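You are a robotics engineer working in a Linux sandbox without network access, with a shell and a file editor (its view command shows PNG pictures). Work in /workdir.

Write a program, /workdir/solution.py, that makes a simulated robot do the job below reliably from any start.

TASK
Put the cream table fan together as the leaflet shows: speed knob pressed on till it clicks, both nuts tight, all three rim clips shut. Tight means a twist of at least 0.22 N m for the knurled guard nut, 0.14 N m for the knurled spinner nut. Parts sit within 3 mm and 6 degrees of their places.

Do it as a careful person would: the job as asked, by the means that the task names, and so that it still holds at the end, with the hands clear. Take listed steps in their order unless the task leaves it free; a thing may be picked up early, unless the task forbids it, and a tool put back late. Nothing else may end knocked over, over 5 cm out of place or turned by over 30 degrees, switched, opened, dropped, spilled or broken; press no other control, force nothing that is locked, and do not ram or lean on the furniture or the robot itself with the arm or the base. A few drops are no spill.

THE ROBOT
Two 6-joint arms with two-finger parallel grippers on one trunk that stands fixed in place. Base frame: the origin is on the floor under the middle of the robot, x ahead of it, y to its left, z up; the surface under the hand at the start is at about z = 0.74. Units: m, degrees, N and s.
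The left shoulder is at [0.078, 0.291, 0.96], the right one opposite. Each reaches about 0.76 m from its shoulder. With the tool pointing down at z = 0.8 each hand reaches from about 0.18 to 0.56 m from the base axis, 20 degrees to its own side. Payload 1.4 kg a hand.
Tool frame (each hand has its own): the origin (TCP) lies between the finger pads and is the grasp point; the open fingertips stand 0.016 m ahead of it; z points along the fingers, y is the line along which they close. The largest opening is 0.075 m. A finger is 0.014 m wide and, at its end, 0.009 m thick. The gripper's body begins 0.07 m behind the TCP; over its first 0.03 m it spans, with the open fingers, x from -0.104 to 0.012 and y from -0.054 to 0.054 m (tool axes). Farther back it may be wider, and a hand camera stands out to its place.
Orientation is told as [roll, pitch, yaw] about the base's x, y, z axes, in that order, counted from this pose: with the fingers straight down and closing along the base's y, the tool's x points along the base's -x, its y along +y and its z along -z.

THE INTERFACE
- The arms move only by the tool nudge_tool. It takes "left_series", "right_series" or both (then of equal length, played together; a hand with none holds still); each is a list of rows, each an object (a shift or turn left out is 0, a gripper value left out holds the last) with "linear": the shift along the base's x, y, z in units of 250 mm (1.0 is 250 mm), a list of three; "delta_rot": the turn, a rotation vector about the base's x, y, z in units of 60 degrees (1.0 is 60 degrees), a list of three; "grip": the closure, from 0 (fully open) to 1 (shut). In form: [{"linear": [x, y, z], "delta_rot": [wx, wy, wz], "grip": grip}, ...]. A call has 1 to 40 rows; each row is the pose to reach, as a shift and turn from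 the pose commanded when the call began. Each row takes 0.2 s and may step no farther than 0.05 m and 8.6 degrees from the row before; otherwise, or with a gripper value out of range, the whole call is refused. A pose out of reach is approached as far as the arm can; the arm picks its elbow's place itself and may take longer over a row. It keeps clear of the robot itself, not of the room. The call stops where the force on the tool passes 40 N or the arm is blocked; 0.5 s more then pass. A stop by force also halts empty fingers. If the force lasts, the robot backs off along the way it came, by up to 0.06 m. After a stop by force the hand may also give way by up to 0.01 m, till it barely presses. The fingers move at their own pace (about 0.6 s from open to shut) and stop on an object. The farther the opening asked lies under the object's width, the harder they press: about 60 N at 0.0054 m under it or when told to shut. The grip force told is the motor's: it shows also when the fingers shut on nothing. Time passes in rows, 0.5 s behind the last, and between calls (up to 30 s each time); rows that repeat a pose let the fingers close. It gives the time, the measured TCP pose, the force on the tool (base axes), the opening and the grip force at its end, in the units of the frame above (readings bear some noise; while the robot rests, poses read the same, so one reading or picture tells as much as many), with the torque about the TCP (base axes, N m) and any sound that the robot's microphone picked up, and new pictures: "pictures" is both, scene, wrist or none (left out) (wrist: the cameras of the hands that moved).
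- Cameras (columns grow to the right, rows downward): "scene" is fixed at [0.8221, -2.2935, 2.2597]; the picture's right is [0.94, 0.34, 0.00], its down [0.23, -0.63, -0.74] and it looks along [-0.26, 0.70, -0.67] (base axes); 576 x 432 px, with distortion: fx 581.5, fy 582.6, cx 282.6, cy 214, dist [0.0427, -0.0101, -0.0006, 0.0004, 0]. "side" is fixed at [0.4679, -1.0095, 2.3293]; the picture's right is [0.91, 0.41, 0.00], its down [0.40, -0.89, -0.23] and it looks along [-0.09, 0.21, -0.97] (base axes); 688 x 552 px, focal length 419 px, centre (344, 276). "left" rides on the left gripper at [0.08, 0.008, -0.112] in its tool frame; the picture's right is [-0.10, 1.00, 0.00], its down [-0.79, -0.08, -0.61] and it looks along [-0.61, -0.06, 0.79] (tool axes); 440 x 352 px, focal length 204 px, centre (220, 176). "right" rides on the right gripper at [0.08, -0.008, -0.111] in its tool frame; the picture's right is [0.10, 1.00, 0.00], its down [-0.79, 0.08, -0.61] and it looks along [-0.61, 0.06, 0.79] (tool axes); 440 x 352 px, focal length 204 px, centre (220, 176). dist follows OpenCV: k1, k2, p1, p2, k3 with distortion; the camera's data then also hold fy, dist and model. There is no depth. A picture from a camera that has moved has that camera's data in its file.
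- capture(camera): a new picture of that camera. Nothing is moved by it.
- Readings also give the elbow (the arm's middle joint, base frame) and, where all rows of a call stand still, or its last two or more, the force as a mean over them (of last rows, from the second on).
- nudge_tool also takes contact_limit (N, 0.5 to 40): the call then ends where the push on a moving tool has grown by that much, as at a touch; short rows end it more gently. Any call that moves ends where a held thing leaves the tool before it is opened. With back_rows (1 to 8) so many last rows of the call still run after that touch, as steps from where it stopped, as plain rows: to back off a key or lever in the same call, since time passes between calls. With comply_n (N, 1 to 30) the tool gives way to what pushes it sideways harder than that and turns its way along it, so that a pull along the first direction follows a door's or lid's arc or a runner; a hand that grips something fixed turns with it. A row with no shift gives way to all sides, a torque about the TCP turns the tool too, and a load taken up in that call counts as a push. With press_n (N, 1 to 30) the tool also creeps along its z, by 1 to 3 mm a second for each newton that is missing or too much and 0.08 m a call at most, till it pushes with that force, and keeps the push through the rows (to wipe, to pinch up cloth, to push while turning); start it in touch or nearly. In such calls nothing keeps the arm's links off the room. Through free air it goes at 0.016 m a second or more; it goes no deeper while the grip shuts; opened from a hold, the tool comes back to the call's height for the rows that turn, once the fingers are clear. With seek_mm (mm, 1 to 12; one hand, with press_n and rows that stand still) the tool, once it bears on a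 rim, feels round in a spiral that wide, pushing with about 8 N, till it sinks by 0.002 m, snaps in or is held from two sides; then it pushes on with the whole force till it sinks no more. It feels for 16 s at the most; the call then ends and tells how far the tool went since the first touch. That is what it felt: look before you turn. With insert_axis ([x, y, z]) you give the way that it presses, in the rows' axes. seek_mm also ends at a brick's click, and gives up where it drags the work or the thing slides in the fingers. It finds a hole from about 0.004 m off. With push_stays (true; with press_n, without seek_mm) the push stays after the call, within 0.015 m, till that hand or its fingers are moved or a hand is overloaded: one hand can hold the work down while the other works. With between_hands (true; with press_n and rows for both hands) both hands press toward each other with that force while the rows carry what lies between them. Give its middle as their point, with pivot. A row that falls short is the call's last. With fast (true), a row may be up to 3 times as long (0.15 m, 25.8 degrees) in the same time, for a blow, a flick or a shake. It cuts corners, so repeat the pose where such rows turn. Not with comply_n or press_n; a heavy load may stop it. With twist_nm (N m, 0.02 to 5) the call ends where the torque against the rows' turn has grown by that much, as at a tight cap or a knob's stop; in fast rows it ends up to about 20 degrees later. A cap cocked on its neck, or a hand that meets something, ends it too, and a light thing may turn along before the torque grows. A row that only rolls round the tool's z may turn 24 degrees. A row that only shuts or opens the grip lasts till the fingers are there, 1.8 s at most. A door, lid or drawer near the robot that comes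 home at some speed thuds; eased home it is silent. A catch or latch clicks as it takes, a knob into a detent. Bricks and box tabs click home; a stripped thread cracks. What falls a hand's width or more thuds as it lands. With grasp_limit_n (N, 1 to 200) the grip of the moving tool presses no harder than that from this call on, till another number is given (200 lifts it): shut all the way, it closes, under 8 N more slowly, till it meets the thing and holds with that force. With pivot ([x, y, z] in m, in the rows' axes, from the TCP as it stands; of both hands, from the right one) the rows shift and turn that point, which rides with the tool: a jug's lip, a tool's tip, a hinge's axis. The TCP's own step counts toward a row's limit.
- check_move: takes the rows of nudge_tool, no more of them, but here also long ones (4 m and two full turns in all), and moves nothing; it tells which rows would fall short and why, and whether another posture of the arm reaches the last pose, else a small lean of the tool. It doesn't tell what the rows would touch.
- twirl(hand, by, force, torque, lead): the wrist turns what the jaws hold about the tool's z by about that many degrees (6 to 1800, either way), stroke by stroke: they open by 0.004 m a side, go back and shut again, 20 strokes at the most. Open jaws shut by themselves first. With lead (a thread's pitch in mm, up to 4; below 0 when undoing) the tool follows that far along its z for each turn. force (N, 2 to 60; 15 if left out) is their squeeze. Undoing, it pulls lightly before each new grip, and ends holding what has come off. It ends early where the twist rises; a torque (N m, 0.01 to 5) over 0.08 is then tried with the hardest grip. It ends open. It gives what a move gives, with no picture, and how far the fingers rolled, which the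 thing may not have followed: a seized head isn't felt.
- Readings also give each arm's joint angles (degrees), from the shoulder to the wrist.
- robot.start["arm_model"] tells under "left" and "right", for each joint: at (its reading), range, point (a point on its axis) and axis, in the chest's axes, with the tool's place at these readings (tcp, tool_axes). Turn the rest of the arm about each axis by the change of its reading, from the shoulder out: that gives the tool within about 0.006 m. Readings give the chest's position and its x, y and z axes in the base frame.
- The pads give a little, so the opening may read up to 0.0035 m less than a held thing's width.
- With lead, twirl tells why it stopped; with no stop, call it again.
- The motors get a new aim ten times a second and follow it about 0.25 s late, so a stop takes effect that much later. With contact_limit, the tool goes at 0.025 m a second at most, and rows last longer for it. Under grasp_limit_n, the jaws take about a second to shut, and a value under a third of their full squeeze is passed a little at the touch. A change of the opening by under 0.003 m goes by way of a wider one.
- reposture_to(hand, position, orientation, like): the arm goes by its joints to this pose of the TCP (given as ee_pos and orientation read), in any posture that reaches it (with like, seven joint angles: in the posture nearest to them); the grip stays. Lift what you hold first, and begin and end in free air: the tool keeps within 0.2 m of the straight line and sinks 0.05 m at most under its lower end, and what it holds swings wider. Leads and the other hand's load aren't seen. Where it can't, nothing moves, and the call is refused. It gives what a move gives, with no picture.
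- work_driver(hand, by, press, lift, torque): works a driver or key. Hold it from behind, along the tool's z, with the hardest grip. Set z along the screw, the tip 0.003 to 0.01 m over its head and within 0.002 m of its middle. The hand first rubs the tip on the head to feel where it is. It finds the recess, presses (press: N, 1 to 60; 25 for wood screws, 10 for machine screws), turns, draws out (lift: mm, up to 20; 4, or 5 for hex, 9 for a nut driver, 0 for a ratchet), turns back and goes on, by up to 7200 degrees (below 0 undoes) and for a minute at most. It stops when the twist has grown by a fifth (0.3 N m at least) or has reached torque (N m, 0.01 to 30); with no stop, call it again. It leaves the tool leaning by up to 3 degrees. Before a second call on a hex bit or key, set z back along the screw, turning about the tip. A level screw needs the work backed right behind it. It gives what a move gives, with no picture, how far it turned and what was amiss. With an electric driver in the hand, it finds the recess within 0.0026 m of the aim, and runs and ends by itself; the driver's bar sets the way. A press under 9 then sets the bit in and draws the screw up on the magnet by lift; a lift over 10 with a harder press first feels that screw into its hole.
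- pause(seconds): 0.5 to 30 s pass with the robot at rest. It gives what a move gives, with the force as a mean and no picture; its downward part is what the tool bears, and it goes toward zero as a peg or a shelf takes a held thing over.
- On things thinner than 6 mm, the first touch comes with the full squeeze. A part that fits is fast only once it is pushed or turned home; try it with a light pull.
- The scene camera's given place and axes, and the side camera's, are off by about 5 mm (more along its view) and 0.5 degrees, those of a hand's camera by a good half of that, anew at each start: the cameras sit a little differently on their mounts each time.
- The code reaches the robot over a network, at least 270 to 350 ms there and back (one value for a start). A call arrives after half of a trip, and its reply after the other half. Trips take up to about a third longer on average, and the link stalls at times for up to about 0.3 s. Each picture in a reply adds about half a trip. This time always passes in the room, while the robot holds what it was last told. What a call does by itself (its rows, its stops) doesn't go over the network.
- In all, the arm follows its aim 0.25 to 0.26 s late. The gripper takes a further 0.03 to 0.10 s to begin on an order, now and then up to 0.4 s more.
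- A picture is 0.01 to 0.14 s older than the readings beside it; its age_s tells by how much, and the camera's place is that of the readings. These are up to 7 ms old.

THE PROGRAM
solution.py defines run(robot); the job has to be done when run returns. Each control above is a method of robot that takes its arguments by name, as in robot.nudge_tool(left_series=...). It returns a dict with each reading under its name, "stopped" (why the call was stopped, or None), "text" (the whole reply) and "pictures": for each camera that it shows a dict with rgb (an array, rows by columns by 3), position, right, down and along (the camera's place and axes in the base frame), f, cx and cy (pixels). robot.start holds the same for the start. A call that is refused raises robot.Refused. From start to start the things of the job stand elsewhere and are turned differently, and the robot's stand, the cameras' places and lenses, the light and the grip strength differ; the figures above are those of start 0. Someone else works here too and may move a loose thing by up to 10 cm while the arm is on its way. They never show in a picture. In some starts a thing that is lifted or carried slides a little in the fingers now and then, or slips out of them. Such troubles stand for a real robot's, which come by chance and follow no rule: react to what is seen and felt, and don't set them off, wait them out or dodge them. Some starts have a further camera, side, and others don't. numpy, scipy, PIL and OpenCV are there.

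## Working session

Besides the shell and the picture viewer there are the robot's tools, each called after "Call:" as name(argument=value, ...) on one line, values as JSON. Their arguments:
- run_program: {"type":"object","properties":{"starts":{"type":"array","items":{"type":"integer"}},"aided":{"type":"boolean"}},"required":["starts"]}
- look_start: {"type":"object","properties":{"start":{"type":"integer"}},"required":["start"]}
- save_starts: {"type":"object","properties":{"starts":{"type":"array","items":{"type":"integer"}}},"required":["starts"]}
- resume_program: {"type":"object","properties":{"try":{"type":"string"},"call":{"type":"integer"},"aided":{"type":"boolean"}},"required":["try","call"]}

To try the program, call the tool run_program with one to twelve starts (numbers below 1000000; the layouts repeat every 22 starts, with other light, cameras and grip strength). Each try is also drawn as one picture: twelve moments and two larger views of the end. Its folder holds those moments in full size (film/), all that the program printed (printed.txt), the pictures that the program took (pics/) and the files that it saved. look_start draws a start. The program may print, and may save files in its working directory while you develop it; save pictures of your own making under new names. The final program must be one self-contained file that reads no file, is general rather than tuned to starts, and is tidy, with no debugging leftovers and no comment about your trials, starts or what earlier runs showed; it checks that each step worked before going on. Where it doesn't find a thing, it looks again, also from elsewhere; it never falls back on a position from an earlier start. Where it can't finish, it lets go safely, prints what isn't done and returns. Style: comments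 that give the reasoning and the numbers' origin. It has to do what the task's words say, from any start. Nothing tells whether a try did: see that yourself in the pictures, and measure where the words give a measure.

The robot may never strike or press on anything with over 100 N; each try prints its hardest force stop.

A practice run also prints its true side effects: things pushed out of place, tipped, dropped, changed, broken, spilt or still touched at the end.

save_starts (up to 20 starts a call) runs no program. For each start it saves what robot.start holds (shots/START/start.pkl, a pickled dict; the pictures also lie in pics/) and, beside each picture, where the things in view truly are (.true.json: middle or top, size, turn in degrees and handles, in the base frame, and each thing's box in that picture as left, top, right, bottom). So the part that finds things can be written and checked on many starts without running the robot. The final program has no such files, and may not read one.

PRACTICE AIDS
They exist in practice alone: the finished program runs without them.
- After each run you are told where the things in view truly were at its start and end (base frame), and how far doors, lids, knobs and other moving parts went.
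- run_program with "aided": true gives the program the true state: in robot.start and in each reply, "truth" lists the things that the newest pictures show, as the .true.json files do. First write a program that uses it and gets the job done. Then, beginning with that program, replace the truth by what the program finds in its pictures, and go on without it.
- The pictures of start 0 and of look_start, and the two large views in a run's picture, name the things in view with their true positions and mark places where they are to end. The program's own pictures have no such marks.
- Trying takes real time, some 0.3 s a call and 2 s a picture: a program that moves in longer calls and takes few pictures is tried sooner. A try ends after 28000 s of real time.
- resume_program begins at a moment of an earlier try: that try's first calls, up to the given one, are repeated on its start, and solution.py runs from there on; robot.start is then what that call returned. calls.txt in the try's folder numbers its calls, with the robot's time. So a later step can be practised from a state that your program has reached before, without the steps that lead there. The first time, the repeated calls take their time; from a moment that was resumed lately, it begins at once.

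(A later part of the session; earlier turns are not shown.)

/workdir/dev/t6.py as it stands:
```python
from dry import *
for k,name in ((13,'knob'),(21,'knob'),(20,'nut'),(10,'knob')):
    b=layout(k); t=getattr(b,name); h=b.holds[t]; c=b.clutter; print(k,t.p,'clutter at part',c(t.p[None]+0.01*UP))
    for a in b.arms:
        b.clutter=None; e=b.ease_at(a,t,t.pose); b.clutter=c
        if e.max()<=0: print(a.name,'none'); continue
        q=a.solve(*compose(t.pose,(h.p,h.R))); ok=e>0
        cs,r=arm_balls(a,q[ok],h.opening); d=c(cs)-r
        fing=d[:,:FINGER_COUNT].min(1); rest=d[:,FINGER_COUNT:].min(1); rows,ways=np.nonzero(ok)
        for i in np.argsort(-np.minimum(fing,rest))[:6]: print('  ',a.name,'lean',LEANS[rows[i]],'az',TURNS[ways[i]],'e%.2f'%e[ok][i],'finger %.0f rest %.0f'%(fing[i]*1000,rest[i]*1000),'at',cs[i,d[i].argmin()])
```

```bash
cd /workdir; export OMP_NUM_THREADS=1 OPENBLAS_NUM_THREADS=1; cat /tmp/t6.py; tail -n 1 /tmp/dryB.txt; timeout 500 python3 /tmp/t6.py 044_start274:277 2>&1 | tail -20
```

```text
import sys; sys.path.insert(0,'/workdir/dev')
from dry2 import *
for a in sys.argv[1:]:
    run,n=a.split(':'); D=dumps(run); d=[x for x in D if x[1]=='locate' and x[0]<=int(n)][-1]; b=build(run,D,d); V=views(run,b,d); t=next(t for t in b.things if t.name==d[2]); t0=time.time()
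    b.refit=lambda *a:True
    ok=b.locate_dropped(t,V,near=t.p); b.add_to_area([circle(0.012,0,t.p[:2])]); x=b.truth[NAMES[t.name]]; f=true_pose(b.truth,b.fan); c=b.fan.at(f[1].T@(np.array(x['centre'])-f[0]))
    print(a,t.name,ok,'err',((t.at(t.middle)-c)*1000).round(),'tilt %.0f'%t.tilt,x['tilt'],'%.0fs'%(time.time()-t0),end=' '); t0=time.time()
    def sd(arm,goal,f=b.set_down):
        tl=np.degrees(np.arccos(goal[1][2,2])); b.out+=' w%.0f tilt %.0f'%(t.grip.width*1000,tl); f(arm,goal); b.out+=' %s lean %.0f'%(arm.name,np.degrees(np.arccos(-arm.pose()[1][2,2])))
        if tl>160: t.pose=t.on_bench((t.p,UPSIDE_DOWN))
        elif tl>45: t.pose=t.on_bench((t.p,about(heading(bearing(goal[1][:,2])+90),90.)))
    b.set_down=sd; g=Grip.fills; Grip.fills=lambda *a:True
    for arm in b.arms: put(arm,(np.array([0.28,0.38*arm.side,1.04]),tool(15*arm.side,22)))
    try:
        for k in range(4):
            if t.small and (t.tilt>45 or k==0): b.pick_out(t)
    except Trouble as e: b.out+=' !!! '+str(e)
    print(b.out,'%.0fs'%(time.time()-t0),flush=True)
038_start131  spe:l1.3/45 press:l26 rea:r2.2/0 s100 gua:r1.5/35 pro:r1.7/45 s100 spi:r1.8/35 fro:r2.1/25 cl4.1 cr4.1 cr3.0 | 220 calls 67 pics 26s
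044_start274:277 spinner nut True err [ 1. -0.  0.] tilt 90 89 6s  w30 tilt 25> left lean 30 4s
```

```bash
cd /workdir; cat dev/trace.py; cat dev/gym.py; cat dev/mk.py; cat dev/tr.sh
```

```text
# ======== development tracing (not part of the final program)
import pickle as _pickle, time as _time, traceback as _tb
NAMES={'fan':'cream table fan','speed knob':'speed knob','rear guard':'rear guard','guard nut':'knurled guard nut','propeller':'blue propeller','spinner nut':'knurled spinner nut','front guard':'front guard'}
np.set_printoptions(linewidth=220,suppress=True,precision=3)
def mm(v): return (np.asarray(v,float)*1000).round(1)
class T:
    out=None; depth=0; n=0; clock=0; truth={}; fresh=set(); frame=None; b=None; hook=None
def say(*a):
    print('%4d %5.0f '%(T.n,T.clock)+'  '*T.depth+' '.join(str(x) for x in a),file=T.out,flush=True)
def extra(r):
    return ' | '.join(l for l in r['text'].split('\n') if l.strip() and not l.startswith(('left_','right_','chest','clock','left joints','right joints','truth')))[:300]
class Rec:
    def __init__(s,robot,file):
        s.r=robot; s.Refused=robot.Refused; s.start=robot.start; s.f=file; T.n=-1; s.keep('start',{},s.start)
    def keep(s,name,kw,r):
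        T.n+=1; T.clock=r.get('clock',T.clock)
        if s.f:
            d=dict(r); d['pictures']={c:{k:v for k,v in p.items() if k!='rgb'} for c,p in (r.get('pictures') or {}).items()}
            _pickle.dump((name,kw,d),s.f); s.f.flush()
        t=r.get('truth') or []
        if isinstance(t,dict): t=t.get('things',[])
        T.fresh=(T.fresh if name=='capture' else set())|({x['name'] for x in t} if r.get('pictures') else set())
        for x in t: T.truth[x['name']]=x
        if name=='nudge_tool':
            e=extra(r); h='left' if 'left_series' in kw else 'right'
            if e or r['stopped']: say('!!',h,r['stopped'],'|',e,'F',r[h+'_wrist_force'],'T',r[h+'_torque'])
        if T.hook: T.hook()
    def __getattr__(s,name):
        def f(**kw):
            r=getattr(s.r,name)(**kw); s.keep(name,kw,r); return r
        return f
def raw_truth(t):
    x=T.truth.get(NAMES[t.name])
    if not x: return None
    c=np.array(x['centre'])
    if t.name=='fan': c=c+0.03*heading(x['yaw']+90)
    return np.r_[c[:2],x['foot_top_z'][0]],x['yaw']+(6 if t.name=='propeller' else 0),x['tilt']
def true_of(t):
    r=raw_truth(t)
    if r is None or T.frame is None: return None
    a,s=T.frame; return spin(a)@r[0]+s,r[1]+a,r[2]
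def vs(t):
    if t.pose is None: return 'None'
    s='%s y%.1f t%.1f'%(mm(t.p),t.yaw,t.tilt); r=true_of(t)
    if r and NAMES[t.name] in T.fresh:
        s+=' err%s'%mm(t.p-r[0])+(' y%.1f'%wrap(t.yaw-r[1],t.period) if t.period else '')+' tt%s'%r[2]
        f=T.b.fan
        if t is not f and NAMES['fan'] in T.truth and norm((t.p-f.p)[:2])<0.12 and (t.holder or t.on_fan):
            a,c=raw_truth(t),raw_truth(f); s+=' | on fan %s true %s y%.0f'%(mm(relative(f.pose,t.pose)[0]),mm(spin(-c[1])@(a[0]-c[0])),a[1]-c[1])
    return s
def brief(x):
    if isinstance(x,(Thing,Arm)): return x.name
    if isinstance(x,Plan): return 'Plan(%.2f %s row%d way%d turn%d)'%(x.mark,x.arm and x.arm.name,x.row,x.way,x.turned)
    if isinstance(x,Drag): return 'Drag(%.2f %s %s %s)'%(x.mark,x.arm.name,mm(x.spot[:2]),mm(x.hubs[-1]-x.hubs[0]))
    if isinstance(x,(float,np.floating)): return '%.4g'%x
    if isinstance(x,np.ndarray): return str(x) if x.size<4 else '.'
    if isinstance(x,View): return 'v'
    if isinstance(x,dict): return 'stopped' if x.get('stopped') else '{}'
    if isinstance(x,(tuple,list)): return '('+','.join(map(brief,x[:7]))+')'
    if callable(x): return 'f'
    return str(x)
def traced(name,enter=False,more=None):
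    if not hasattr(Fitter,name): return
    f=getattr(Fitter,name)
    def g(s,*a,**k):
        head=name+'('+','.join(map(brief,a))+')'; t0=_time.process_time()
        if enter: say(head); T.depth+=1
        try: r=f(s,*a,**k)
        except Trouble as e:
            T.depth-=enter; say('XX',name,e); raise
        T.depth-=enter; dt=_time.process_time()-t0
        if not enter or r is not None or more: say('=' if enter else head,'->',brief(r),more(s,r,*a) if more else '','cpu%.0f'%dt if dt>3 else '')
        return r
    g.__name__=name; setattr(Fitter,name,g)
for n in 'fit_knob fit_rear_guard fit_guard_nut fit_propeller fit_spinner fit_front_guard shut_clips clear_hands look_ahead fetch pick relay set_down drag find_again bring align lower feel_in lift_off put_on start_nut clip_views turn_front push_clip pick_out put_back touch shift make_room'.split(): traced(n,True)
for n in 'plan_drag watch settle seated is_shut measure_nut stroke_ease pusher'.split(): traced(n)
for n in 'confirm locate locate_dropped'.split(): traced(n,more=lambda s,r,t,*a:vs(t))
traced('refit',more=lambda s,r,t,*a:vs(t))
traced('track_fan',more=lambda s,r,*a:vs(s.fan))
traced('track_load',more=lambda s,r,arm,*a:vs(s.held(arm)))
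traced('grip',more=lambda s,r,arm,*a:'w%s F%s'%(mm(arm.width),r[arm.name+'_grasp_force']))
traced('swing',more=lambda s,r,arm,*a:'T%s az%.0f'%(r[arm.name+'_torque'],bearing(arm.pose()[1][:,1])-90))
traced('track_clips',more=lambda s,r,*a:vs(s.front))
traced('lean_on',more=lambda s,r,arm,*a:'p%s F%s'%(mm(arm.pose()[0]),r[arm.name+'_wrist_force']))
traced('go',more=lambda s,r,arm,pose:'off%s lag%s'%(mm(arm.pose()[0]-pose[0]),mm(arm.aim[0]-arm.read[0])))
def _stock(s,r):
    if T.truth:
        ts=[t for t in s.things if raw_truth(t)]; A=np.array([raw_truth(t)[0] for t in ts]); B=np.array([t.p for t in ts]); a,b=A-A.mean(0),B-B.mean(0)
        ang=np.degrees(np.arctan2(np.cross(a,b)[:,2].sum(),(a*b)[:,:2].sum())); T.frame=ang,B.mean(0)-spin(ang)@A.mean(0); T.fresh=set(NAMES.values())
        say('frame',ang.round(2),mm(T.frame[1]))
    for t in s.things: say(t.name,vs(t))
    return ''
traced('take_stock',True,_stock)
_fit=fit
_rd=relief_distance
def relief_distance(top):
    np.save('clutter.npy',top.astype('u1')); return _rd(top)
def dump(*x):
    if T.dump: _pickle.dump((T.n,)+x,T.dump); T.dump.flush()
def _state():
    b=T.b; ch=lambda c:(c.home,c.limits,c.points,c.axes,c.tcp,c.frame)
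    return dict(things={t.name:(t.pose,t.holder and t.holder.name,t.in_hand,t.on_fan,t.strayed) for t in b.things},arms=[(ch(a.levelled),a.errors,a.q,a.trailing,a.read,a.width) for a in b.arms],
                truth=dict(T.truth),fresh=set(T.fresh),frame=T.frame,area=b.area)
def _views(views): return [{**{k:x for k,x in v.__dict__.items() if k in('q','trailing','width','read_tool','f','centre','read','p','R','n')},'hand':v.arm.name,'others':[o.astype('f4') for o in v.others]} for v in views]
_look=Fitter.look
def _l(s,arm):
    v=_look(s,arm); v.n=T.n; return v
Fitter.look=_l
def _quiet(name):
    f=getattr(Fitter,name)
    def g(s,thing,views,*a,**k):
        dump('locate',thing.name,_views(views),a,k,_state(),None); T.quiet=name
        try: return f(s,thing,views,*a,**k)
        finally: T.quiet=False
    setattr(Fitter,name,g)
_quiet('locate'); _quiet('locate_dropped')
T.dump=None; T.quiet=False
def fit(shape,views,guess,doubt,reaches,covers=(),axes=np.eye(3),pivot=None):
    r=_fit(shape,views,guess,doubt,reaches,covers,axes,pivot); name=next((t.name for t in T.b.things if t.shape is shape),'head')
    if not T.quiet: dump('fit',name,_views(views),(guess,doubt,reaches,[c.astype('f4') for c in covers],axes),(r.pose,r.support),_state())
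    if T.quiet=='locate_dropped' and r.support<0.55: return r
    say('  fit',name,len(views),'s%.2f'%r.support,mm(r.pose[0]-guess[0]),np.degrees(rotvec(r.pose[1]@guess[1].T)).round(1),*(['at',mm(r.pose[0]),r.pose[1][:,2].round(2)] if T.quiet=='locate_dropped' else []))
    return r
def tell_truth(s,things):
    if not T.truth: return
    s.robot.capture(camera='scene')
    for t in things:
        x=T.truth.get(NAMES[t.name]); f=raw_truth(s.fan)
        if x: say('TRUTH',t.name,'fresh' if x['name'] in T.fresh else 'old',x['centre'],'z',x['foot_top_z'],'yaw',x['yaw'],'tilt',x['tilt'],'from fan',mm(spin(-f[1])@(np.array(x['centre'])-f[0])))
_clear=Fitter.clear_hands
def _cl(s):
    tell_truth(s,[t for t in s.things if t.strayed or t.holder]); return _clear(s)
_cl.__name__='clear_hands'; Fitter.clear_hands=_cl
class Enough(BaseException): pass
_again=Fitter.find_again
def _ag(s,thing):
    try:
        _again(s,thing); say('FOUND',thing.name,mm(thing.at(thing.height/2*UP)),'tilt %.0f'%thing.tilt,'from fan',mm(relative(s.fan.pose,(thing.at(thing.height/2*UP),np.eye(3)))[0])); tell_truth(s,[thing])
    except Trouble:
        T.lost+=1
        if T.truth and T.lost>=LOST:
            tell_truth(s,[thing]); raise Enough
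        raise
T.lost=0; LOST=2
Fitter.find_again=_ag
_init=Fitter.__init__
def _i(s,robot): T.b=s; _init(s,robot)
Fitter.__init__=_i
def stop_after(name):
    f=getattr(Fitter,name)
    def g(s,*a):
        try: f(s,*a)
        finally: raise Enough
    g.__name__=name; setattr(Fitter,name,g)
_run=run
def run(robot):
    T.out=open('trace.txt','w'); T.dump=open('dump.pkl','wb'); t0=_time.time()
    try: _run(Rec(robot,open('log.pkl','wb')))
    except Enough: print('ended early: lost')
    finally: print('calls',T.n,'clock',T.clock,'real %.0f cpu %.0f'%(_time.time()-t0,_time.process_time()))

# ======== practice: let parts fall at random moments of their carries
class Skip(BaseException): pass
LOST=99
_rec=Rec.__getattr__
T.drops={}; T.rowgrip=None; T.count=None; T.open=None; T.bad=0
_bplay=Body.play
_cplay=Carrier.play
def _drop(s,arm,p,R,k):
    part=s.held(arm); T.count=None; T.drops[part.name]-=1; T.rowgrip=k,max(0,1-(arm.width+0.006)/OPEN); T.open=part; T.bad=0
    j=np.minimum(np.arange(k+3),len(p)-1); r=_bplay(s,arm,p[j],R[j]); say('DROPPED',part.name,'at',mm(part.p),'from fan',mm(relative(s.fan.pose,part.pose)[0]),r.get('heard'))
    part.grip=Grip(0.2); _cplay(s,arm,p[j[-1:]],R[j[-1:]],None if part is s.rear else 0.0)
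def _dplay(s,arm,p,R,width=None,**o):
    if s.held(arm) and T.count is not None:
        if T.count<len(p): _drop(s,arm,p,R,T.count)
        T.count-=len(p)
    return _cplay(s,arm,p,R,width,**o)
Fitter.play=_dplay
def _drec(s,name):
    f=_rec(s,name)
    def g(**kw):
        if T.rowgrip and name=='nudge_tool':
            k,grip=T.rowgrip; T.rowgrip=None
            for row in (kw.get('left_series') or kw['right_series'])[k:]: row['grip']=grip
        return f(**kw)
    return g
Rec.__getattr__=_drec
_bring=Fitter.bring
def _db(s,arm,*a):
    part=s.held(arm)
    if T.open: say('RESULT ok',part.name); T.open=None
    if not T.drops.get(part.name):
        if part.small: raise Skip
        return _bring(s,arm,*a)
    T.count=int(T.rng.integers(2,75))
    try:
        _bring(s,arm,*a); _drop(s,arm,np.array([arm.aim[0]]),np.array([arm.aim[1]]),0)
    finally: T.count=None
Fitter.bring=_db
_fa=Fitter.find_again
def _dfa(s,thing):
    x=T.truth.get(NAMES[thing.name]); T.bad+=1
    if x['centre'][2]<0.6 or T.bad>5 or (x['tilt']>120 and not thing.small): raise Skip
    try: return _fa(s,thing)
    except Trouble: T.bad+=2; raise
Fitter.find_again=_dfa
def _gym(robot):
    s=Fitter(robot); s.take_stock()
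    for part,step in ((s.knob,s.fit_knob),(s.rear,s.fit_rear_guard),(s.nut,s.fit_guard_nut),(s.propeller,s.fit_propeller),(s.spinner,s.fit_spinner),(s.front,s.fit_front_guard)):
        if not T.drops[part.name] and part not in (s.rear,s.propeller): continue
        try: s.persist(step,9)
        except (Skip,Trouble): pass
        if T.open:
            tell_truth(s,[part]); say('RESULT failed',part.name); T.open=None
            if not part.small: return
            x=T.truth[NAMES[part.name]]; a,sh=T.frame
            if not part.holder: part.pose,part.strayed=(spin(a)@x['centre']+sh-part.middle,np.eye(3)),False
            if norm((part.p-s.fan.p)[:2])<0.09 and part.p[2]>0.87: return
        try: s.clear_hands()
        except Trouble: return
_run=_gym; _run2=run
def run(robot):
    seed=int(abs(robot.start['pictures']['scene']['position'][0])*1e5); T.rng=np.random.default_rng(seed)
    T.drops=PLAN(T.rng); print(T.drops); _run2(robot)
"python3 dev/mk.py [dev|final]: builds dev/core.py, and solution.py with or without tracing"
import glob,sys
def source(): return ''.join(open(f).read() for f in sorted(glob.glob('/workdir/src/*.py')))
if __name__=='__main__':
    open('/workdir/dev/core.py','w').write(source())
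    if sys.argv[1:]: open('/workdir/solution.py','w').write(source()+(open('/workdir/dev/trace.py').read() if sys.argv[1]=='dev' else ''))
#!/bin/bash
# tr.sh run from to [width]
awk -v a=$2 -v b=$3 '$1>=a && $1<=b' /workdir/runs/$1/trace.txt | grep -v "  fit \| go(" | sed 's/  */ /g; s/\[ /[/g' | cut -c1-${4:-200}
```

Call:
run_program(starts=[232,233,234,235,236,237,238,239,240,241,242,243], aided=true)

```text
start 232: the program ran to its end; ended at 1913 s after 736 calls; force stops 0; side effects: none; picture: runs/045_start232/film.png
truly, at the start (base frame, m): cream table fan middle [0.484, -0.051, 0.841], turned -52.0 degrees; rear guard middle [0.614, -0.194, 0.757], turned -44.0 degrees; blue propeller middle [0.727, -0.016, 0.753], turned 5.0 degrees; front guard middle [0.338, 0.09, 0.768], turned -44.0 degrees; speed knob middle [0.572, 0.171, 0.749], turned -152.0 degrees; knurled guard nut middle [0.486, 0.205, 0.747], turned 147.0 degrees; knurled spinner nut middle [0.436, 0.302, 0.749], turned 76.0 degrees; red plug middle [0.182, 0.462, 0.746], turned -45.0 degrees; red plug middle [0.21, 0.434, 0.746], turned -45.0 degrees; black plug middle [0.154, 0.49, 0.746], turned -45.0 degrees; yellow plug middle [0.239, 0.405, 0.746], turned -45.0 degrees; black plug middle [0.126, 0.519, 0.746], turned -45.0 degrees; yellow plug middle [0.267, 0.377, 0.746], turned -45.0 degrees; red plug middle [0.097, 0.547, 0.746], turned -45.0 degrees; red plug middle [0.295, 0.349, 0.746], turned -45.0 degrees; red plug middle [0.069, 0.575, 0.746], turned -45.0 degrees
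truly, at the end (base frame, m): cream table fan middle [0.485, -0.05, 0.841], turned -52.0 degrees; rear guard middle [0.508, -0.032, 0.907], turned -51.0 degrees; blue propeller middle [0.506, -0.037, 0.922], turned -72.0 degrees; front guard middle [0.508, -0.031, 0.949], turned -52.0 degrees; speed knob middle [0.431, -0.092, 0.773], turned -173.0 degrees; knurled guard nut middle [0.508, -0.032, 0.899], turned -117.0 degrees; knurled spinner nut middle [0.508, -0.032, 0.945], turned 124.0 degrees; red plug middle [0.324, 0.321, 0.746], turned -45.0 degrees; yellow test lead middle [0.16, 0.299, 0.742]; black plug middle [0.154, 0.49, 0.746], turned -45.0 degrees; red test lead middle [0.217, 0.242, 0.742]; black plug middle [0.126, 0.519, 0.746], turned -45.0 degrees; right rim clip middle [0.521, -0.124, 0.919], turned to 0.0 degrees (shut 0.0, open 110.0); red plug middle [0.097, 0.547, 0.746], turned -45.0 degrees; red plug middle [0.069, 0.575, 0.746], turned -45.0 degrees; left rim clip middle [0.42, 0.004, 0.919], turned to 0.1 degrees (shut 0.0, open 110.0)
truly, parts that move: back rim clip turns from 0 (shut) to 110 (open) degrees: 110 at the start, -0 to 110 on the way, -0 at the end; right rim clip turns from 0 (shut) to 110 (open) degrees: 110 at the start, -0 to 110 on the way, 0 at the end; left rim clip turns from 0 (shut) to 110 (open) degrees: 110 at the start, 0.1 to 110 on the way, 0.1 at the end
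The fan is put together.
calls 736 clock 1912.4 real 1751 cpu 91

start 233: the program ran to its end; ended at 2000 s after 794 calls; force stops 0; side effects: none; picture: runs/045_start233/film.png
truly, at the start (base frame, m): cream table fan middle [0.513, -0.152, 0.841], turned -34.0 degrees; rear guard middle [0.648, -0.304, 0.757], turned -47.0 degrees; blue propeller middle [0.698, -0.062, 0.753], turned 138.0 degrees; front guard middle [0.41, 0.076, 0.768], turned -44.0 degrees; speed knob middle [0.496, 0.239, 0.749], turned -139.0 degrees; knurled guard nut middle [0.607, 0.013, 0.747], turned -55.0 degrees; knurled spinner nut middle [0.579, 0.125, 0.749], turned -149.0 degrees; red test lead middle [0.252, 0.136, 0.742]; left rim clip middle [0.31, 0.101, 0.748], turned to 110.0 degrees (shut 0.0, open 110.0); yellow test lead middle [0.195, 0.193, 0.742]; red plug middle [0.359, 0.214, 0.746], turned -45.0 degrees; red plug middle [0.331, 0.243, 0.746], turned -45.0 degrees; yellow plug middle [0.302, 0.271, 0.746], turned -45.0 degrees; red test lead middle [0.139, 0.249, 0.742]; yellow plug middle [0.274, 0.299, 0.746], turned -45.0 degrees; red plug middle [0.246, 0.328, 0.746], turned -45.0 degrees
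truly, at the end (base frame, m): cream table fan middle [0.512, -0.151, 0.841], turned -34.0 degrees; rear guard middle [0.529, -0.126, 0.907], turned -33.0 degrees; blue propeller middle [0.532, -0.122, 0.922], turned 100.0 degrees; front guard middle [0.53, -0.126, 0.949], turned -33.0 degrees; speed knob middle [0.474, -0.207, 0.773], turned 104.0 degrees; knurled guard nut middle [0.529, -0.127, 0.899], turned -8.0 degrees; knurled spinner nut middle [0.529, -0.127, 0.945], turned -120.0 degrees; yellow plug middle [0.274, 0.299, 0.746], turned -45.0 degrees; left rim clip middle [0.436, -0.122, 0.919], turned to 0.0 degrees (shut 0.0, open 110.0); right rim clip middle [0.574, -0.21, 0.919], turned to 0.0 degrees (shut 0.0, open 110.0); red test lead middle [0.139, 0.249, 0.742]; yellow test lead middle [0.195, 0.193, 0.742]; red test lead middle [0.252, 0.136, 0.742]
truly, parts that move: left rim clip turns from 0 (shut) to 110 (open) degrees: 110 at the start, -0 to 110 on the way, 0 at the end; back rim clip turns from 0 (shut) to 110 (open) degrees: 110 at the start, 0.3 to 110 on the way, 0.3 at the end; right rim clip turns from 0 (shut) to 110 (open) degrees: 110 at the start, -0 to 110 on the way, 0 at the end
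fit_knob: the speed knob is not where it was
fit_propeller: the propeller has shifted in the fingers
The fan is put together.
calls 794 clock 2000.2 real 1777 cpu 106

start 234: the program ran to its end; ended at 1805 s after 677 calls; force stops 0; side effects: none; picture: runs/045_start234/film.png
truly, at the start (base frame, m): cream table fan middle [0.421, -0.08, 0.841], turned -47.0 degrees; rear guard middle [0.554, -0.196, 0.757], turned -47.0 degrees; blue propeller middle [0.691, -0.051, 0.753], turned 5.0 degrees; front guard middle [0.294, 0.073, 0.768], turned -48.0 degrees; speed knob middle [0.533, 0.03, 0.749], turned 38.0 degrees; knurled guard nut middle [0.538, 0.122, 0.747], turned -60.0 degrees; knurled spinner nut middle [0.454, 0.156, 0.749], turned -84.0 degrees; back rim clip middle [0.371, 0.142, 0.748], turned to 110.0 degrees (shut 0.0, open 110.0); red plug middle [0.288, 0.285, 0.746], turned -45.0 degrees; red test lead middle [0.181, 0.207, 0.742]; right rim clip middle [0.316, -0.028, 0.748], turned to 110.0 degrees (shut 0.0, open 110.0); red plug middle [0.26, 0.314, 0.746], turned -45.0 degrees; yellow test lead middle [0.124, 0.263, 0.742]; yellow plug middle [0.203, 0.37, 0.746], turned -45.0 degrees; red plug middle [0.175, 0.398, 0.746], turned -45.0 degrees
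truly, at the end (base frame, m): cream table fan middle [0.421, -0.079, 0.841], turned -48.0 degrees; rear guard middle [0.443, -0.059, 0.907], turned -47.0 degrees; blue propeller middle [0.444, -0.064, 0.922], turned -46.0 degrees; front guard middle [0.443, -0.058, 0.949], turned -48.0 degrees; speed knob middle [0.37, -0.125, 0.773], turned 84.0 degrees; knurled guard nut middle [0.443, -0.059, 0.899], turned -110.0 degrees; knurled spinner nut middle [0.443, -0.059, 0.945], turned -16.0 degrees; yellow plug middle [0.203, 0.37, 0.746], turned -45.0 degrees; red plug middle [0.288, 0.285, 0.746], turned -45.0 degrees; red plug middle [0.175, 0.398, 0.746], turned -45.0 degrees; right rim clip middle [0.462, -0.15, 0.919], turned to 0.0 degrees (shut 0.0, open 110.0); yellow test lead middle [0.124, 0.263, 0.742]; red test lead middle [0.181, 0.207, 0.742]; left rim clip middle [0.353, -0.029, 0.919], turned to 0.1 degrees (shut 0.0, open 110.0)
truly, parts that move: back rim clip turns from 0 (shut) to 110 (open) degrees: 110 at the start, 0.2 to 110 on the way, 0.2 at the end; right rim clip turns from 0 (shut) to 110 (open) degrees: 110 at the start, -0 to 110 on the way, 0 at the end; left rim clip turns from 0 (shut) to 110 (open) degrees: 110 at the start, 0.1 to 110 on the way, 0.1 at the end
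The fan is put together.
calls 677 clock 1805.2 real 1682 cpu 95

start 235: the program ran to its end; ended at 1947 s after 743 calls; force stops 0; side effects: none; picture: runs/045_start235/film.png
truly, at the start (base frame, m): cream table fan middle [0.453, -0.055, 0.841], turned -40.0 degrees; rear guard middle [0.553, -0.207, 0.757], turned -44.0 degrees; blue propeller middle [0.691, -0.051, 0.753], turned 5.0 degrees; front guard middle [0.287, 0.096, 0.768], turned -57.0 degrees; speed knob middle [0.516, 0.126, 0.749], turned 110.0 degrees; knurled guard nut middle [0.485, 0.306, 0.747], turned -97.0 degrees; knurled spinner nut middle [0.475, 0.206, 0.749], turned 122.0 degrees; back rim clip middle [0.374, 0.152, 0.748], turned to 110.0 degrees (shut 0.0, open 110.0); left rim clip middle [0.195, 0.144, 0.748], turned to 110.0 degrees (shut 0.0, open 110.0); red plug middle [0.288, 0.285, 0.746], turned -45.0 degrees; red test lead middle [0.181, 0.207, 0.742]; right rim clip middle [0.292, -0.007, 0.748], turned to 110.0 degrees (shut 0.0, open 110.0); red plug middle [0.26, 0.314, 0.746], turned -45.0 degrees; yellow plug middle [0.232, 0.342, 0.746], turned -45.0 degrees; yellow test lead middle [0.124, 0.263, 0.742]; yellow plug middle [0.203, 0.37, 0.746], turned -45.0 degrees
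truly, at the end (base frame, m): cream table fan middle [0.453, -0.054, 0.841], turned -41.0 degrees; rear guard middle [0.473, -0.031, 0.907], turned -40.0 degrees; blue propeller middle [0.471, -0.036, 0.922], turned -78.0 degrees; front guard middle [0.472, -0.032, 0.949], turned -41.0 degrees; speed knob middle [0.409, -0.105, 0.773], turned 131.0 degrees; knurled guard nut middle [0.473, -0.031, 0.899], turned 171.0 degrees; knurled spinner nut middle [0.473, -0.031, 0.945], turned -175.0 degrees; red plug middle [0.26, 0.314, 0.746], turned -45.0 degrees; yellow plug middle [0.232, 0.342, 0.746], turned -45.0 degrees; red plug middle [0.288, 0.285, 0.746], turned -45.0 degrees; yellow plug middle [0.203, 0.37, 0.746], turned -45.0 degrees; red plug middle [0.175, 0.398, 0.746], turned -45.0 degrees; red plug middle [0.147, 0.427, 0.746], turned -45.0 degrees; red test lead middle [0.181, 0.207, 0.742]; yellow test lead middle [0.124, 0.263, 0.742]; right rim clip middle [0.503, -0.121, 0.919], turned to 0.0 degrees (shut 0.0, open 110.0)
truly, parts that move: back rim clip turns from 0 (shut) to 110 (open) degrees: 110 at the start, -0 to 110 on the way, -0 at the end; left rim clip turns from 0 (shut) to 110 (open) degrees: 110 at the start, -0 to 110 on the way, 0 at the end; right rim clip turns from 0 (shut) to 110 (open) degrees: 110 at the start, -0 to 110 on the way, 0 at the end
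The fan is put together.
calls 743 clock 1947.3 real 1745 cpu 97

start 236: the program ran to its end; ended at 1914 s after 725 calls; force stops 0; side effects: none; picture: runs/045_start236/film.png
truly, at the start (base frame, m): cream table fan middle [0.441, -0.065, 0.841], turned -43.0 degrees; rear guard middle [0.583, -0.234, 0.757], turned -41.0 degrees; blue propeller middle [0.691, -0.051, 0.753], turned 5.0 degrees; front guard middle [0.327, 0.102, 0.768], turned -45.0 degrees; speed knob middle [0.501, 0.115, 0.749], turned -78.0 degrees; knurled guard nut middle [0.517, 0.192, 0.747], turned 154.0 degrees; knurled spinner nut middle [0.549, 0.044, 0.749], turned -79.0 degrees; left rim clip middle [0.227, 0.129, 0.748], turned to 110.0 degrees (shut 0.0, open 110.0); back rim clip middle [0.4, 0.175, 0.748], turned to 110.0 degrees (shut 0.0, open 110.0); red plug middle [0.288, 0.285, 0.746], turned -45.0 degrees; right rim clip middle [0.354, 0.002, 0.748], turned to 110.0 degrees (shut 0.0, open 110.0); red test lead middle [0.181, 0.207, 0.742]; red plug middle [0.26, 0.314, 0.746], turned -45.0 degrees; yellow plug middle [0.232, 0.342, 0.746], turned -45.0 degrees
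truly, at the end (base frame, m): cream table fan middle [0.441, -0.066, 0.841], turned -44.0 degrees; rear guard middle [0.461, -0.044, 0.907], turned -42.0 degrees; blue propeller middle [0.464, -0.048, 0.922], turned -17.0 degrees; front guard middle [0.462, -0.044, 0.949], turned -43.0 degrees; speed knob middle [0.394, -0.115, 0.773], turned -80.0 degrees; knurled guard nut middle [0.461, -0.044, 0.899], turned 103.0 degrees; knurled spinner nut middle [0.461, -0.044, 0.945], turned -13.0 degrees; right rim clip middle [0.489, -0.135, 0.919], turned to 0.2 degrees (shut 0.0, open 110.0); yellow test lead middle [0.124, 0.263, 0.742]; red test lead middle [0.181, 0.207, 0.742]; red plug middle [0.062, 0.512, 0.746], turned -45.0 degrees; red plug middle [0.034, 0.54, 0.746], turned -45.0 degrees; back rim clip middle [0.526, 0.024, 0.919], turned to 0.0 degrees (shut 0.0, open 110.0); red test lead middle [-0.045, 0.433, 0.742]
truly, parts that move: left rim clip turns from 0 (shut) to 110 (open) degrees: 110 at the start, -0 to 110 on the way, 0 at the end; back rim clip turns from 0 (shut) to 110 (open) degrees: 110 at the start, -0 to 110 on the way, 0 at the end; right rim clip turns from 0 (shut) to 110 (open) degrees: 110 at the start, 0.2 to 110 on the way, 0.2 at the end
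The fan is put together.
calls 725 clock 1913.5 real 1737 cpu 96

start 237: the program ran to its end; ended at 1807 s after 701 calls; force stops 0; side effects: none; picture: runs/045_start237/film.png
truly, at the start (base frame, m): cream table fan middle [0.523, -0.164, 0.841], turned -47.0 degrees; rear guard middle [0.674, -0.29, 0.757], turned -44.0 degrees; blue propeller middle [0.673, -0.026, 0.753], turned -47.0 degrees; front guard middle [0.403, 0.017, 0.768], turned -36.0 degrees; speed knob middle [0.431, 0.192, 0.749], turned -147.0 degrees; knurled guard nut middle [0.51, 0.181, 0.747], turned 150.0 degrees; knurled spinner nut middle [0.593, 0.075, 0.749], turned 173.0 degrees; red test lead middle [0.252, 0.136, 0.742]; red plug middle [0.359, 0.214, 0.746], turned -45.0 degrees; red plug middle [0.331, 0.243, 0.746], turned -45.0 degrees; yellow plug middle [0.302, 0.271, 0.746], turned -45.0 degrees; yellow test lead middle [0.195, 0.193, 0.742]; left rim clip middle [0.3, 0.028, 0.748], turned to 110.0 degrees (shut 0.0, open 110.0); yellow plug middle [0.274, 0.299, 0.746], turned -45.0 degrees; back rim clip middle [0.464, 0.101, 0.748], turned to 110.0 degrees (shut 0.0, open 110.0); red plug middle [0.246, 0.328, 0.746], turned -45.0 degrees
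truly, at the end (base frame, m): cream table fan middle [0.523, -0.164, 0.841], turned -47.0 degrees; rear guard middle [0.545, -0.143, 0.907], turned -46.0 degrees; blue propeller middle [0.544, -0.148, 0.922], turned -62.0 degrees; front guard middle [0.546, -0.143, 0.949], turned -47.0 degrees; speed knob middle [0.474, -0.21, 0.773], turned -174.0 degrees; knurled guard nut middle [0.545, -0.143, 0.899], turned -105.0 degrees; knurled spinner nut middle [0.545, -0.143, 0.945], turned -137.0 degrees; red plug middle [0.246, 0.328, 0.746], turned -45.0 degrees; yellow plug middle [0.274, 0.299, 0.746], turned -45.0 degrees; yellow plug middle [0.302, 0.271, 0.746], turned -45.0 degrees; left rim clip middle [0.456, -0.115, 0.919], turned to 0.0 degrees (shut 0.0, open 110.0); yellow test lead middle [0.195, 0.193, 0.742]; red test lead middle [0.252, 0.136, 0.742]; yellow test lead middle [-0.031, 0.419, 0.742]
truly, parts that move: left rim clip turns from 0 (shut) to 110 (open) degrees: 110 at the start, -0 to 110 on the way, 0 at the end; back rim clip turns from 0 (shut) to 110 (open) degrees: 110 at the start, 0.2 to 110 on the way, 0.2 at the end; right rim clip turns from 0 (shut) to 110 (open) degrees: 110 at the start, 0.2 to 110 on the way, 0.2 at the end
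The fan is put together.
calls 701 clock 1806.9 real 1648 cpu 88

start 238: the program ran to its end; ended at 1839 s after 711 calls; force stops 0; side effects: none; picture: runs/045_start238/film.png
truly, at the start (base frame, m): cream table fan middle [0.514, -0.169, 0.841], turned -41.0 degrees; rear guard middle [0.653, -0.283, 0.757], turned -45.0 degrees; blue propeller middle [0.762, -0.122, 0.753], turned 5.0 degrees; front guard middle [0.379, -0.024, 0.768], turned -39.0 degrees; speed knob middle [0.612, 0.017, 0.749], turned 176.0 degrees; knurled guard nut middle [0.534, 0.145, 0.747], turned 175.0 degrees; knurled spinner nut middle [0.532, 0.036, 0.749], turned 40.0 degrees; red plug middle [0.217, 0.356, 0.746], turned -45.0 degrees; black plug middle [0.189, 0.384, 0.746], turned -45.0 degrees; red plug middle [0.246, 0.328, 0.746], turned -45.0 degrees; yellow plug middle [0.274, 0.299, 0.746], turned -45.0 degrees; right rim clip middle [0.416, -0.12, 0.748], turned to 110.0 degrees (shut 0.0, open 110.0); red plug middle [0.133, 0.441, 0.746], turned -45.0 degrees; left rim clip middle [0.276, -0.007, 0.748], turned to 110.0 degrees (shut 0.0, open 110.0); yellow plug middle [0.302, 0.271, 0.746], turned -45.0 degrees; red plug middle [0.104, 0.469, 0.746], turned -45.0 degrees
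truly, at the end (base frame, m): cream table fan middle [0.514, -0.168, 0.841], turned -41.0 degrees; rear guard middle [0.533, -0.146, 0.907], turned -40.0 degrees; blue propeller middle [0.538, -0.148, 0.922], turned 11.0 degrees; front guard middle [0.533, -0.145, 0.949], turned -40.0 degrees; speed knob middle [0.469, -0.219, 0.773], turned -135.0 degrees; knurled guard nut middle [0.533, -0.146, 0.899], turned -138.0 degrees; knurled spinner nut middle [0.533, -0.146, 0.945], turned 170.0 degrees; left rim clip middle [0.441, -0.128, 0.919], turned to 0.1 degrees (shut 0.0, open 110.0); red plug middle [0.133, 0.441, 0.746], turned -45.0 degrees; right rim clip middle [0.565, -0.234, 0.919], turned to 0.0 degrees (shut 0.0, open 110.0); red plug middle [0.104, 0.469, 0.746], turned -45.0 degrees; yellow test lead middle [0.195, 0.193, 0.742]; yellow plug middle [0.076, 0.497, 0.746], turned -45.0 degrees; red test lead middle [0.252, 0.136, 0.742]; yellow test lead middle [-0.031, 0.419, 0.742]
truly, parts that move: right rim clip turns from 0 (shut) to 110 (open) degrees: 110 at the start, -0 to 110 on the way, 0 at the end; left rim clip turns from 0 (shut) to 110 (open) degrees: 110 at the start, 0.1 to 110 on the way, 0.1 at the end; back rim clip turns from 0 (shut) to 110 (open) degrees: 110 at the start, -0 to 110 on the way, 0 at the end
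The fan is put together.
calls 711 clock 1839.1 real 1621 cpu 84

start 239: the program ran to its end; ended at 1778 s after 677 calls; force stops 0; side effects: none; picture: runs/045_start239/film.png
truly, at the start (base frame, m): cream table fan middle [0.442, -0.075, 0.841], turned -53.0 degrees; rear guard middle [0.57, -0.223, 0.757], turned -45.0 degrees; blue propeller middle [0.641, 0.001, 0.753], turned 44.0 degrees; front guard middle [0.288, 0.078, 0.768], turned -49.0 degrees; speed knob middle [0.477, 0.2, 0.749], turned 117.0 degrees; knurled guard nut middle [0.515, 0.156, 0.747], turned 38.0 degrees; knurled spinner nut middle [0.414, 0.173, 0.749], turned -78.0 degrees; red plug middle [0.175, 0.398, 0.746], turned -45.0 degrees; red plug middle [0.147, 0.427, 0.746], turned -45.0 degrees; yellow plug middle [0.203, 0.37, 0.746], turned -45.0 degrees; yellow plug middle [0.232, 0.342, 0.746], turned -45.0 degrees; red plug middle [0.26, 0.314, 0.746], turned -45.0 degrees; red plug middle [0.288, 0.285, 0.746], turned -45.0 degrees; yellow test lead middle [0.124, 0.263, 0.742]; red test lead middle [0.181, 0.207, 0.742]; back rim clip middle [0.366, 0.146, 0.748], turned to 110.0 degrees (shut 0.0, open 110.0)
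truly, at the end (base frame, m): cream table fan middle [0.442, -0.076, 0.841], turned -53.0 degrees; rear guard middle [0.466, -0.058, 0.907], turned -52.0 degrees; blue propeller middle [0.471, -0.06, 0.922], turned 13.0 degrees; front guard middle [0.465, -0.057, 0.949], turned -53.0 degrees; speed knob middle [0.388, -0.117, 0.773], turned 155.0 degrees; knurled guard nut middle [0.466, -0.058, 0.899], turned -43.0 degrees; knurled spinner nut middle [0.466, -0.058, 0.945], turned -29.0 degrees; red plug middle [0.288, 0.285, 0.746], turned -45.0 degrees; right rim clip middle [0.477, -0.15, 0.919], turned to 0.0 degrees (shut 0.0, open 110.0); red test lead middle [0.181, 0.207, 0.742]; yellow test lead middle [0.124, 0.263, 0.742]; left rim clip middle [0.379, -0.02, 0.919], turned to 0.2 degrees (shut 0.0, open 110.0)
truly, parts that move: back rim clip turns from 0 (shut) to 110 (open) degrees: 110 at the start, -0 to 110 on the way, -0 at the end; left rim clip turns from 0 (shut) to 110 (open) degrees: 110 at the start, 0.2 to 110 on the way, 0.2 at the end; right rim clip turns from 0 (shut) to 110 (open) degrees: 110 at the start, -0 to 110 on the way, 0 at the end
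The fan is put together.
calls 677 clock 1778.2 real 1655 cpu 84

start 240: the program ran to its end; ended at 2093 s after 807 calls; force stops 0; side effects: none; picture: runs/045_start240/film.png
truly, at the start (base frame, m): cream table fan middle [0.484, -0.139, 0.841], turned -39.0 degrees; rear guard middle [0.61, -0.28, 0.757], turned -139.0 degrees; blue propeller middle [0.727, -0.087, 0.753], turned 5.0 degrees; front guard middle [0.376, 0.093, 0.768], turned -45.0 degrees; speed knob middle [0.492, 0.198, 0.749], turned -55.0 degrees; knurled guard nut middle [0.64, 0.049, 0.747], turned -178.0 degrees; knurled spinner nut middle [0.532, 0.018, 0.749], turned -76.0 degrees; red plug middle [0.182, 0.391, 0.746], turned -45.0 degrees; red plug middle [0.21, 0.363, 0.746], turned -45.0 degrees; yellow plug middle [0.239, 0.335, 0.746], turned -45.0 degrees; black plug middle [0.126, 0.448, 0.746], turned -45.0 degrees; yellow plug middle [0.267, 0.306, 0.746], turned -45.0 degrees; red plug middle [0.097, 0.476, 0.746], turned -45.0 degrees; red plug middle [0.295, 0.278, 0.746], turned -45.0 degrees; red plug middle [0.069, 0.504, 0.746], turned -45.0 degrees; red plug middle [0.324, 0.25, 0.746], turned -45.0 degrees
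truly, at the end (base frame, m): cream table fan middle [0.484, -0.138, 0.841], turned -40.0 degrees; rear guard middle [0.503, -0.115, 0.907], turned -38.0 degrees; blue propeller middle [0.507, -0.112, 0.922], turned 75.0 degrees; front guard middle [0.502, -0.115, 0.949], turned -40.0 degrees; speed knob middle [0.441, -0.191, 0.773], turned 19.0 degrees; knurled guard nut middle [0.503, -0.115, 0.899], turned -137.0 degrees; knurled spinner nut middle [0.503, -0.115, 0.945], turned 22.0 degrees; right rim clip middle [0.534, -0.204, 0.919], turned to 0.0 degrees (shut 0.0, open 110.0); left rim clip middle [0.41, -0.099, 0.919], turned to 0.0 degrees (shut 0.0, open 110.0); red plug middle [0.324, 0.25, 0.746], turned -45.0 degrees; black plug middle [0.126, 0.448, 0.746], turned -45.0 degrees; red plug middle [0.097, 0.476, 0.746], turned -45.0 degrees; yellow test lead middle [0.16, 0.228, 0.742]; red test lead middle [0.104, 0.284, 0.742]; red test lead middle [0.217, 0.171, 0.742]; red plug middle [0.069, 0.504, 0.746], turned -45.0 degrees
truly, parts that move: left rim clip turns from 0 (shut) to 110 (open) degrees: 110 at the start, -0 to 110 on the way, 0 at the end; back rim clip turns from 0 (shut) to 110 (open) degrees: 110 at the start, -0 to 110 on the way, -0 at the end; right rim clip turns from 0 (shut) to 110 (open) degrees: 110 at the start, -0 to 110 on the way, 0 at the end
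The fan is put together.
calls 807 clock 2092.5 real 1837 cpu 102

start 241: the program ran to its end; ended at 1901 s after 725 calls; force stops 1, the hardest at 40 N; side effects: none; picture: runs/045_start241/film.png
truly, at the start (base frame, m): cream table fan middle [0.506, -0.032, 0.841], turned 138.0 degrees; rear guard middle [0.583, -0.212, 0.757], turned -45.0 degrees; blue propeller middle [0.731, -0.108, 0.753], turned 43.0 degrees; front guard middle [0.304, 0.08, 0.768], turned -36.0 degrees; speed knob middle [0.423, 0.303, 0.749], turned 68.0 degrees; knurled guard nut middle [0.508, 0.162, 0.747], turned -115.0 degrees; knurled spinner nut middle [0.43, 0.214, 0.749], turned 138.0 degrees; red plug middle [0.175, 0.398, 0.746], turned -45.0 degrees; red plug middle [0.147, 0.427, 0.746], turned -45.0 degrees; yellow plug middle [0.203, 0.37, 0.746], turned -45.0 degrees; yellow plug middle [0.232, 0.342, 0.746], turned -45.0 degrees; red plug middle [0.26, 0.314, 0.746], turned -45.0 degrees; red plug middle [0.288, 0.285, 0.746], turned -45.0 degrees; yellow test lead middle [0.124, 0.263, 0.742]; red test lead middle [0.181, 0.207, 0.742]; back rim clip middle [0.365, 0.163, 0.748], turned to 110.0 degrees (shut 0.0, open 110.0)
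truly, at the end (base frame, m): cream table fan middle [0.506, -0.032, 0.841], turned 137.0 degrees; rear guard middle [0.485, -0.054, 0.907], turned -42.0 degrees; blue propeller middle [0.485, -0.049, 0.922], turned 131.0 degrees; front guard middle [0.484, -0.054, 0.949], turned -103.0 degrees; speed knob middle [0.552, 0.017, 0.773], turned -107.0 degrees; knurled guard nut middle [0.485, -0.054, 0.899], turned -121.0 degrees; knurled spinner nut middle [0.485, -0.054, 0.945], turned -150.0 degrees; right rim clip middle [0.42, -0.123, 0.919], turned to 0.0 degrees (shut 0.0, open 110.0); red plug middle [0.26, 0.314, 0.746], turned -45.0 degrees; yellow plug middle [0.203, 0.37, 0.746], turned -45.0 degrees; red plug middle [0.288, 0.285, 0.746], turned -45.0 degrees; yellow test lead middle [0.124, 0.263, 0.742]; red test lead middle [0.181, 0.207, 0.742]; back rim clip middle [0.576, -0.075, 0.919], turned to -0.0 degrees (shut 0.0, open 110.0)
truly, parts that move: back rim clip turns from 0 (shut) to 110 (open) degrees: 110 at the start, -0 to 110 on the way, -0 at the end; left rim clip turns from 0 (shut) to 110 (open) degrees: 110 at the start, -0 to 110 on the way, 0 at the end; right rim clip turns from 0 (shut) to 110 (open) degrees: 110 at the start, -0 to 110 on the way, 0 at the end
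fit_propeller: the right hand was stopped in row 1 (right hand): the force on the tool passed its limit at 40 N (the readings are from after the stop); the commanded pose is now the measured one
fit_propeller: the propeller is not where it was
The fan is put together.
calls 725 clock 1900.7 real 1717 cpu 106

start 242: the program ran to its end; ended at 1674 s after 671 calls; force stops 0; side effects: none; picture: runs/045_start242/film.png
truly, at the start (base frame, m): cream table fan middle [0.427, -0.075, 0.841], turned -42.0 degrees; rear guard middle [0.579, -0.272, 0.757], turned 65.0 degrees; blue propeller middle [0.656, -0.028, 0.753], turned -130.0 degrees; front guard middle [0.278, 0.076, 0.768], turned -47.0 degrees; speed knob middle [0.425, 0.197, 0.749], turned 43.0 degrees; knurled guard nut middle [0.489, 0.157, 0.747], turned 158.0 degrees; knurled spinner nut middle [0.571, 0.14, 0.749], turned -159.0 degrees; red plug middle [0.175, 0.398, 0.746], turned -45.0 degrees; yellow plug middle [0.203, 0.37, 0.746], turned -45.0 degrees; red plug middle [0.147, 0.427, 0.746], turned -45.0 degrees; yellow plug middle [0.232, 0.342, 0.746], turned -45.0 degrees; red plug middle [0.26, 0.314, 0.746], turned -45.0 degrees; red plug middle [0.288, 0.285, 0.746], turned -45.0 degrees; yellow test lead middle [0.124, 0.263, 0.742]; red test lead middle [0.181, 0.207, 0.742]; back rim clip middle [0.353, 0.147, 0.748], turned to 110.0 degrees (shut 0.0, open 110.0)
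truly, at the end (base frame, m): cream table fan middle [0.427, -0.075, 0.841], turned -43.0 degrees; rear guard middle [0.448, -0.053, 0.907], turned 138.0 degrees; blue propeller middle [0.443, -0.052, 0.922], turned -157.0 degrees; front guard middle [0.448, -0.053, 0.949], turned -41.0 degrees; speed knob middle [0.381, -0.125, 0.773], turned 62.0 degrees; knurled guard nut middle [0.448, -0.053, 0.899], turned 89.0 degrees; knurled spinner nut middle [0.448, -0.053, 0.945], turned -164.0 degrees; yellow plug middle [0.232, 0.342, 0.746], turned -45.0 degrees; red plug middle [0.26, 0.314, 0.746], turned -45.0 degrees; yellow plug middle [0.203, 0.37, 0.746], turned -45.0 degrees; red plug middle [0.288, 0.285, 0.746], turned -45.0 degrees; red plug middle [0.175, 0.398, 0.746], turned -45.0 degrees; right rim clip middle [0.478, -0.142, 0.919], turned to 0.0 degrees (shut 0.0, open 110.0); red test lead middle [0.181, 0.207, 0.742]; yellow test lead middle [0.124, 0.263, 0.742]; back rim clip middle [0.511, 0.018, 0.919], turned to 0.3 degrees (shut 0.0, open 110.0)
truly, parts that move: back rim clip turns from 0 (shut) to 110 (open) degrees: 110 at the start, 0.3 to 110 on the way, 0.3 at the end; left rim clip turns from 0 (shut) to 110 (open) degrees: 110 at the start, -0 to 110 on the way, 0 at the end; right rim clip turns from 0 (shut) to 110 (open) degrees: 110 at the start, -0 to 110 on the way, 0 at the end
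The fan is put together.
calls 671 clock 1673.4 real 1566 cpu 92

start 243: the program ran to its end; ended at 1791 s after 675 calls; force stops 0; side effects: none; picture: runs/045_start243/film.png
truly, at the start (base frame, m): cream table fan middle [0.429, -0.07, 0.841], turned -42.0 degrees; rear guard middle [0.563, -0.206, 0.757], turned -38.0 degrees; blue propeller middle [0.67, -0.009, 0.753], turned 39.0 degrees; front guard middle [0.289, 0.08, 0.768], turned -35.0 degrees; speed knob middle [0.462, 0.11, 0.749], turned 54.0 degrees; knurled guard nut middle [0.514, 0.054, 0.747], turned 136.0 degrees; knurled spinner nut middle [0.354, 0.254, 0.749], turned -148.0 degrees; back rim clip middle [0.349, 0.164, 0.748], turned to 110.0 degrees (shut 0.0, open 110.0); red plug middle [0.288, 0.285, 0.746], turned -45.0 degrees; red test lead middle [0.181, 0.207, 0.742]; red plug middle [0.26, 0.314, 0.746], turned -45.0 degrees; left rim clip middle [0.186, 0.09, 0.748], turned to 110.0 degrees (shut 0.0, open 110.0); yellow plug middle [0.232, 0.342, 0.746], turned -45.0 degrees; yellow test lead middle [0.124, 0.263, 0.742]; yellow plug middle [0.203, 0.37, 0.746], turned -45.0 degrees; right rim clip middle [0.332, -0.014, 0.748], turned to 110.0 degrees (shut 0.0, open 110.0)
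truly, at the end (base frame, m): cream table fan middle [0.43, -0.069, 0.841], turned -42.0 degrees; rear guard middle [0.449, -0.047, 0.907], turned -41.0 degrees; blue propeller middle [0.451, -0.052, 0.922], turned -33.0 degrees; front guard middle [0.449, -0.047, 0.949], turned -42.0 degrees; speed knob middle [0.384, -0.12, 0.773], turned 71.0 degrees; knurled guard nut middle [0.45, -0.047, 0.899], turned -35.0 degrees; knurled spinner nut middle [0.45, -0.047, 0.945], turned -135.0 degrees; red plug middle [0.26, 0.314, 0.746], turned -45.0 degrees; red plug middle [0.288, 0.285, 0.746], turned -45.0 degrees; right rim clip middle [0.479, -0.136, 0.919], turned to 0.0 degrees (shut 0.0, open 110.0); red test lead middle [0.181, 0.207, 0.742]; left rim clip middle [0.356, -0.028, 0.919], turned to 0.0 degrees (shut 0.0, open 110.0); back rim clip middle [0.511, 0.024, 0.919], turned to 0.2 degrees (shut 0.0, open 110.0)
truly, parts that move: back rim clip turns from 0 (shut) to 110 (open) degrees: 110 at the start, 0.2 to 110 on the way, 0.2 at the end; left rim clip turns from 0 (shut) to 110 (open) degrees: 110 at the start, -0 to 110 on the way, 0 at the end; right rim clip turns from 0 (shut) to 110 (open) degrees: 110 at the start, -0 to 110 on the way, 0 at the end
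The fan is put together.
calls 675 clock 1791.0 real 1620 cpu 98
```

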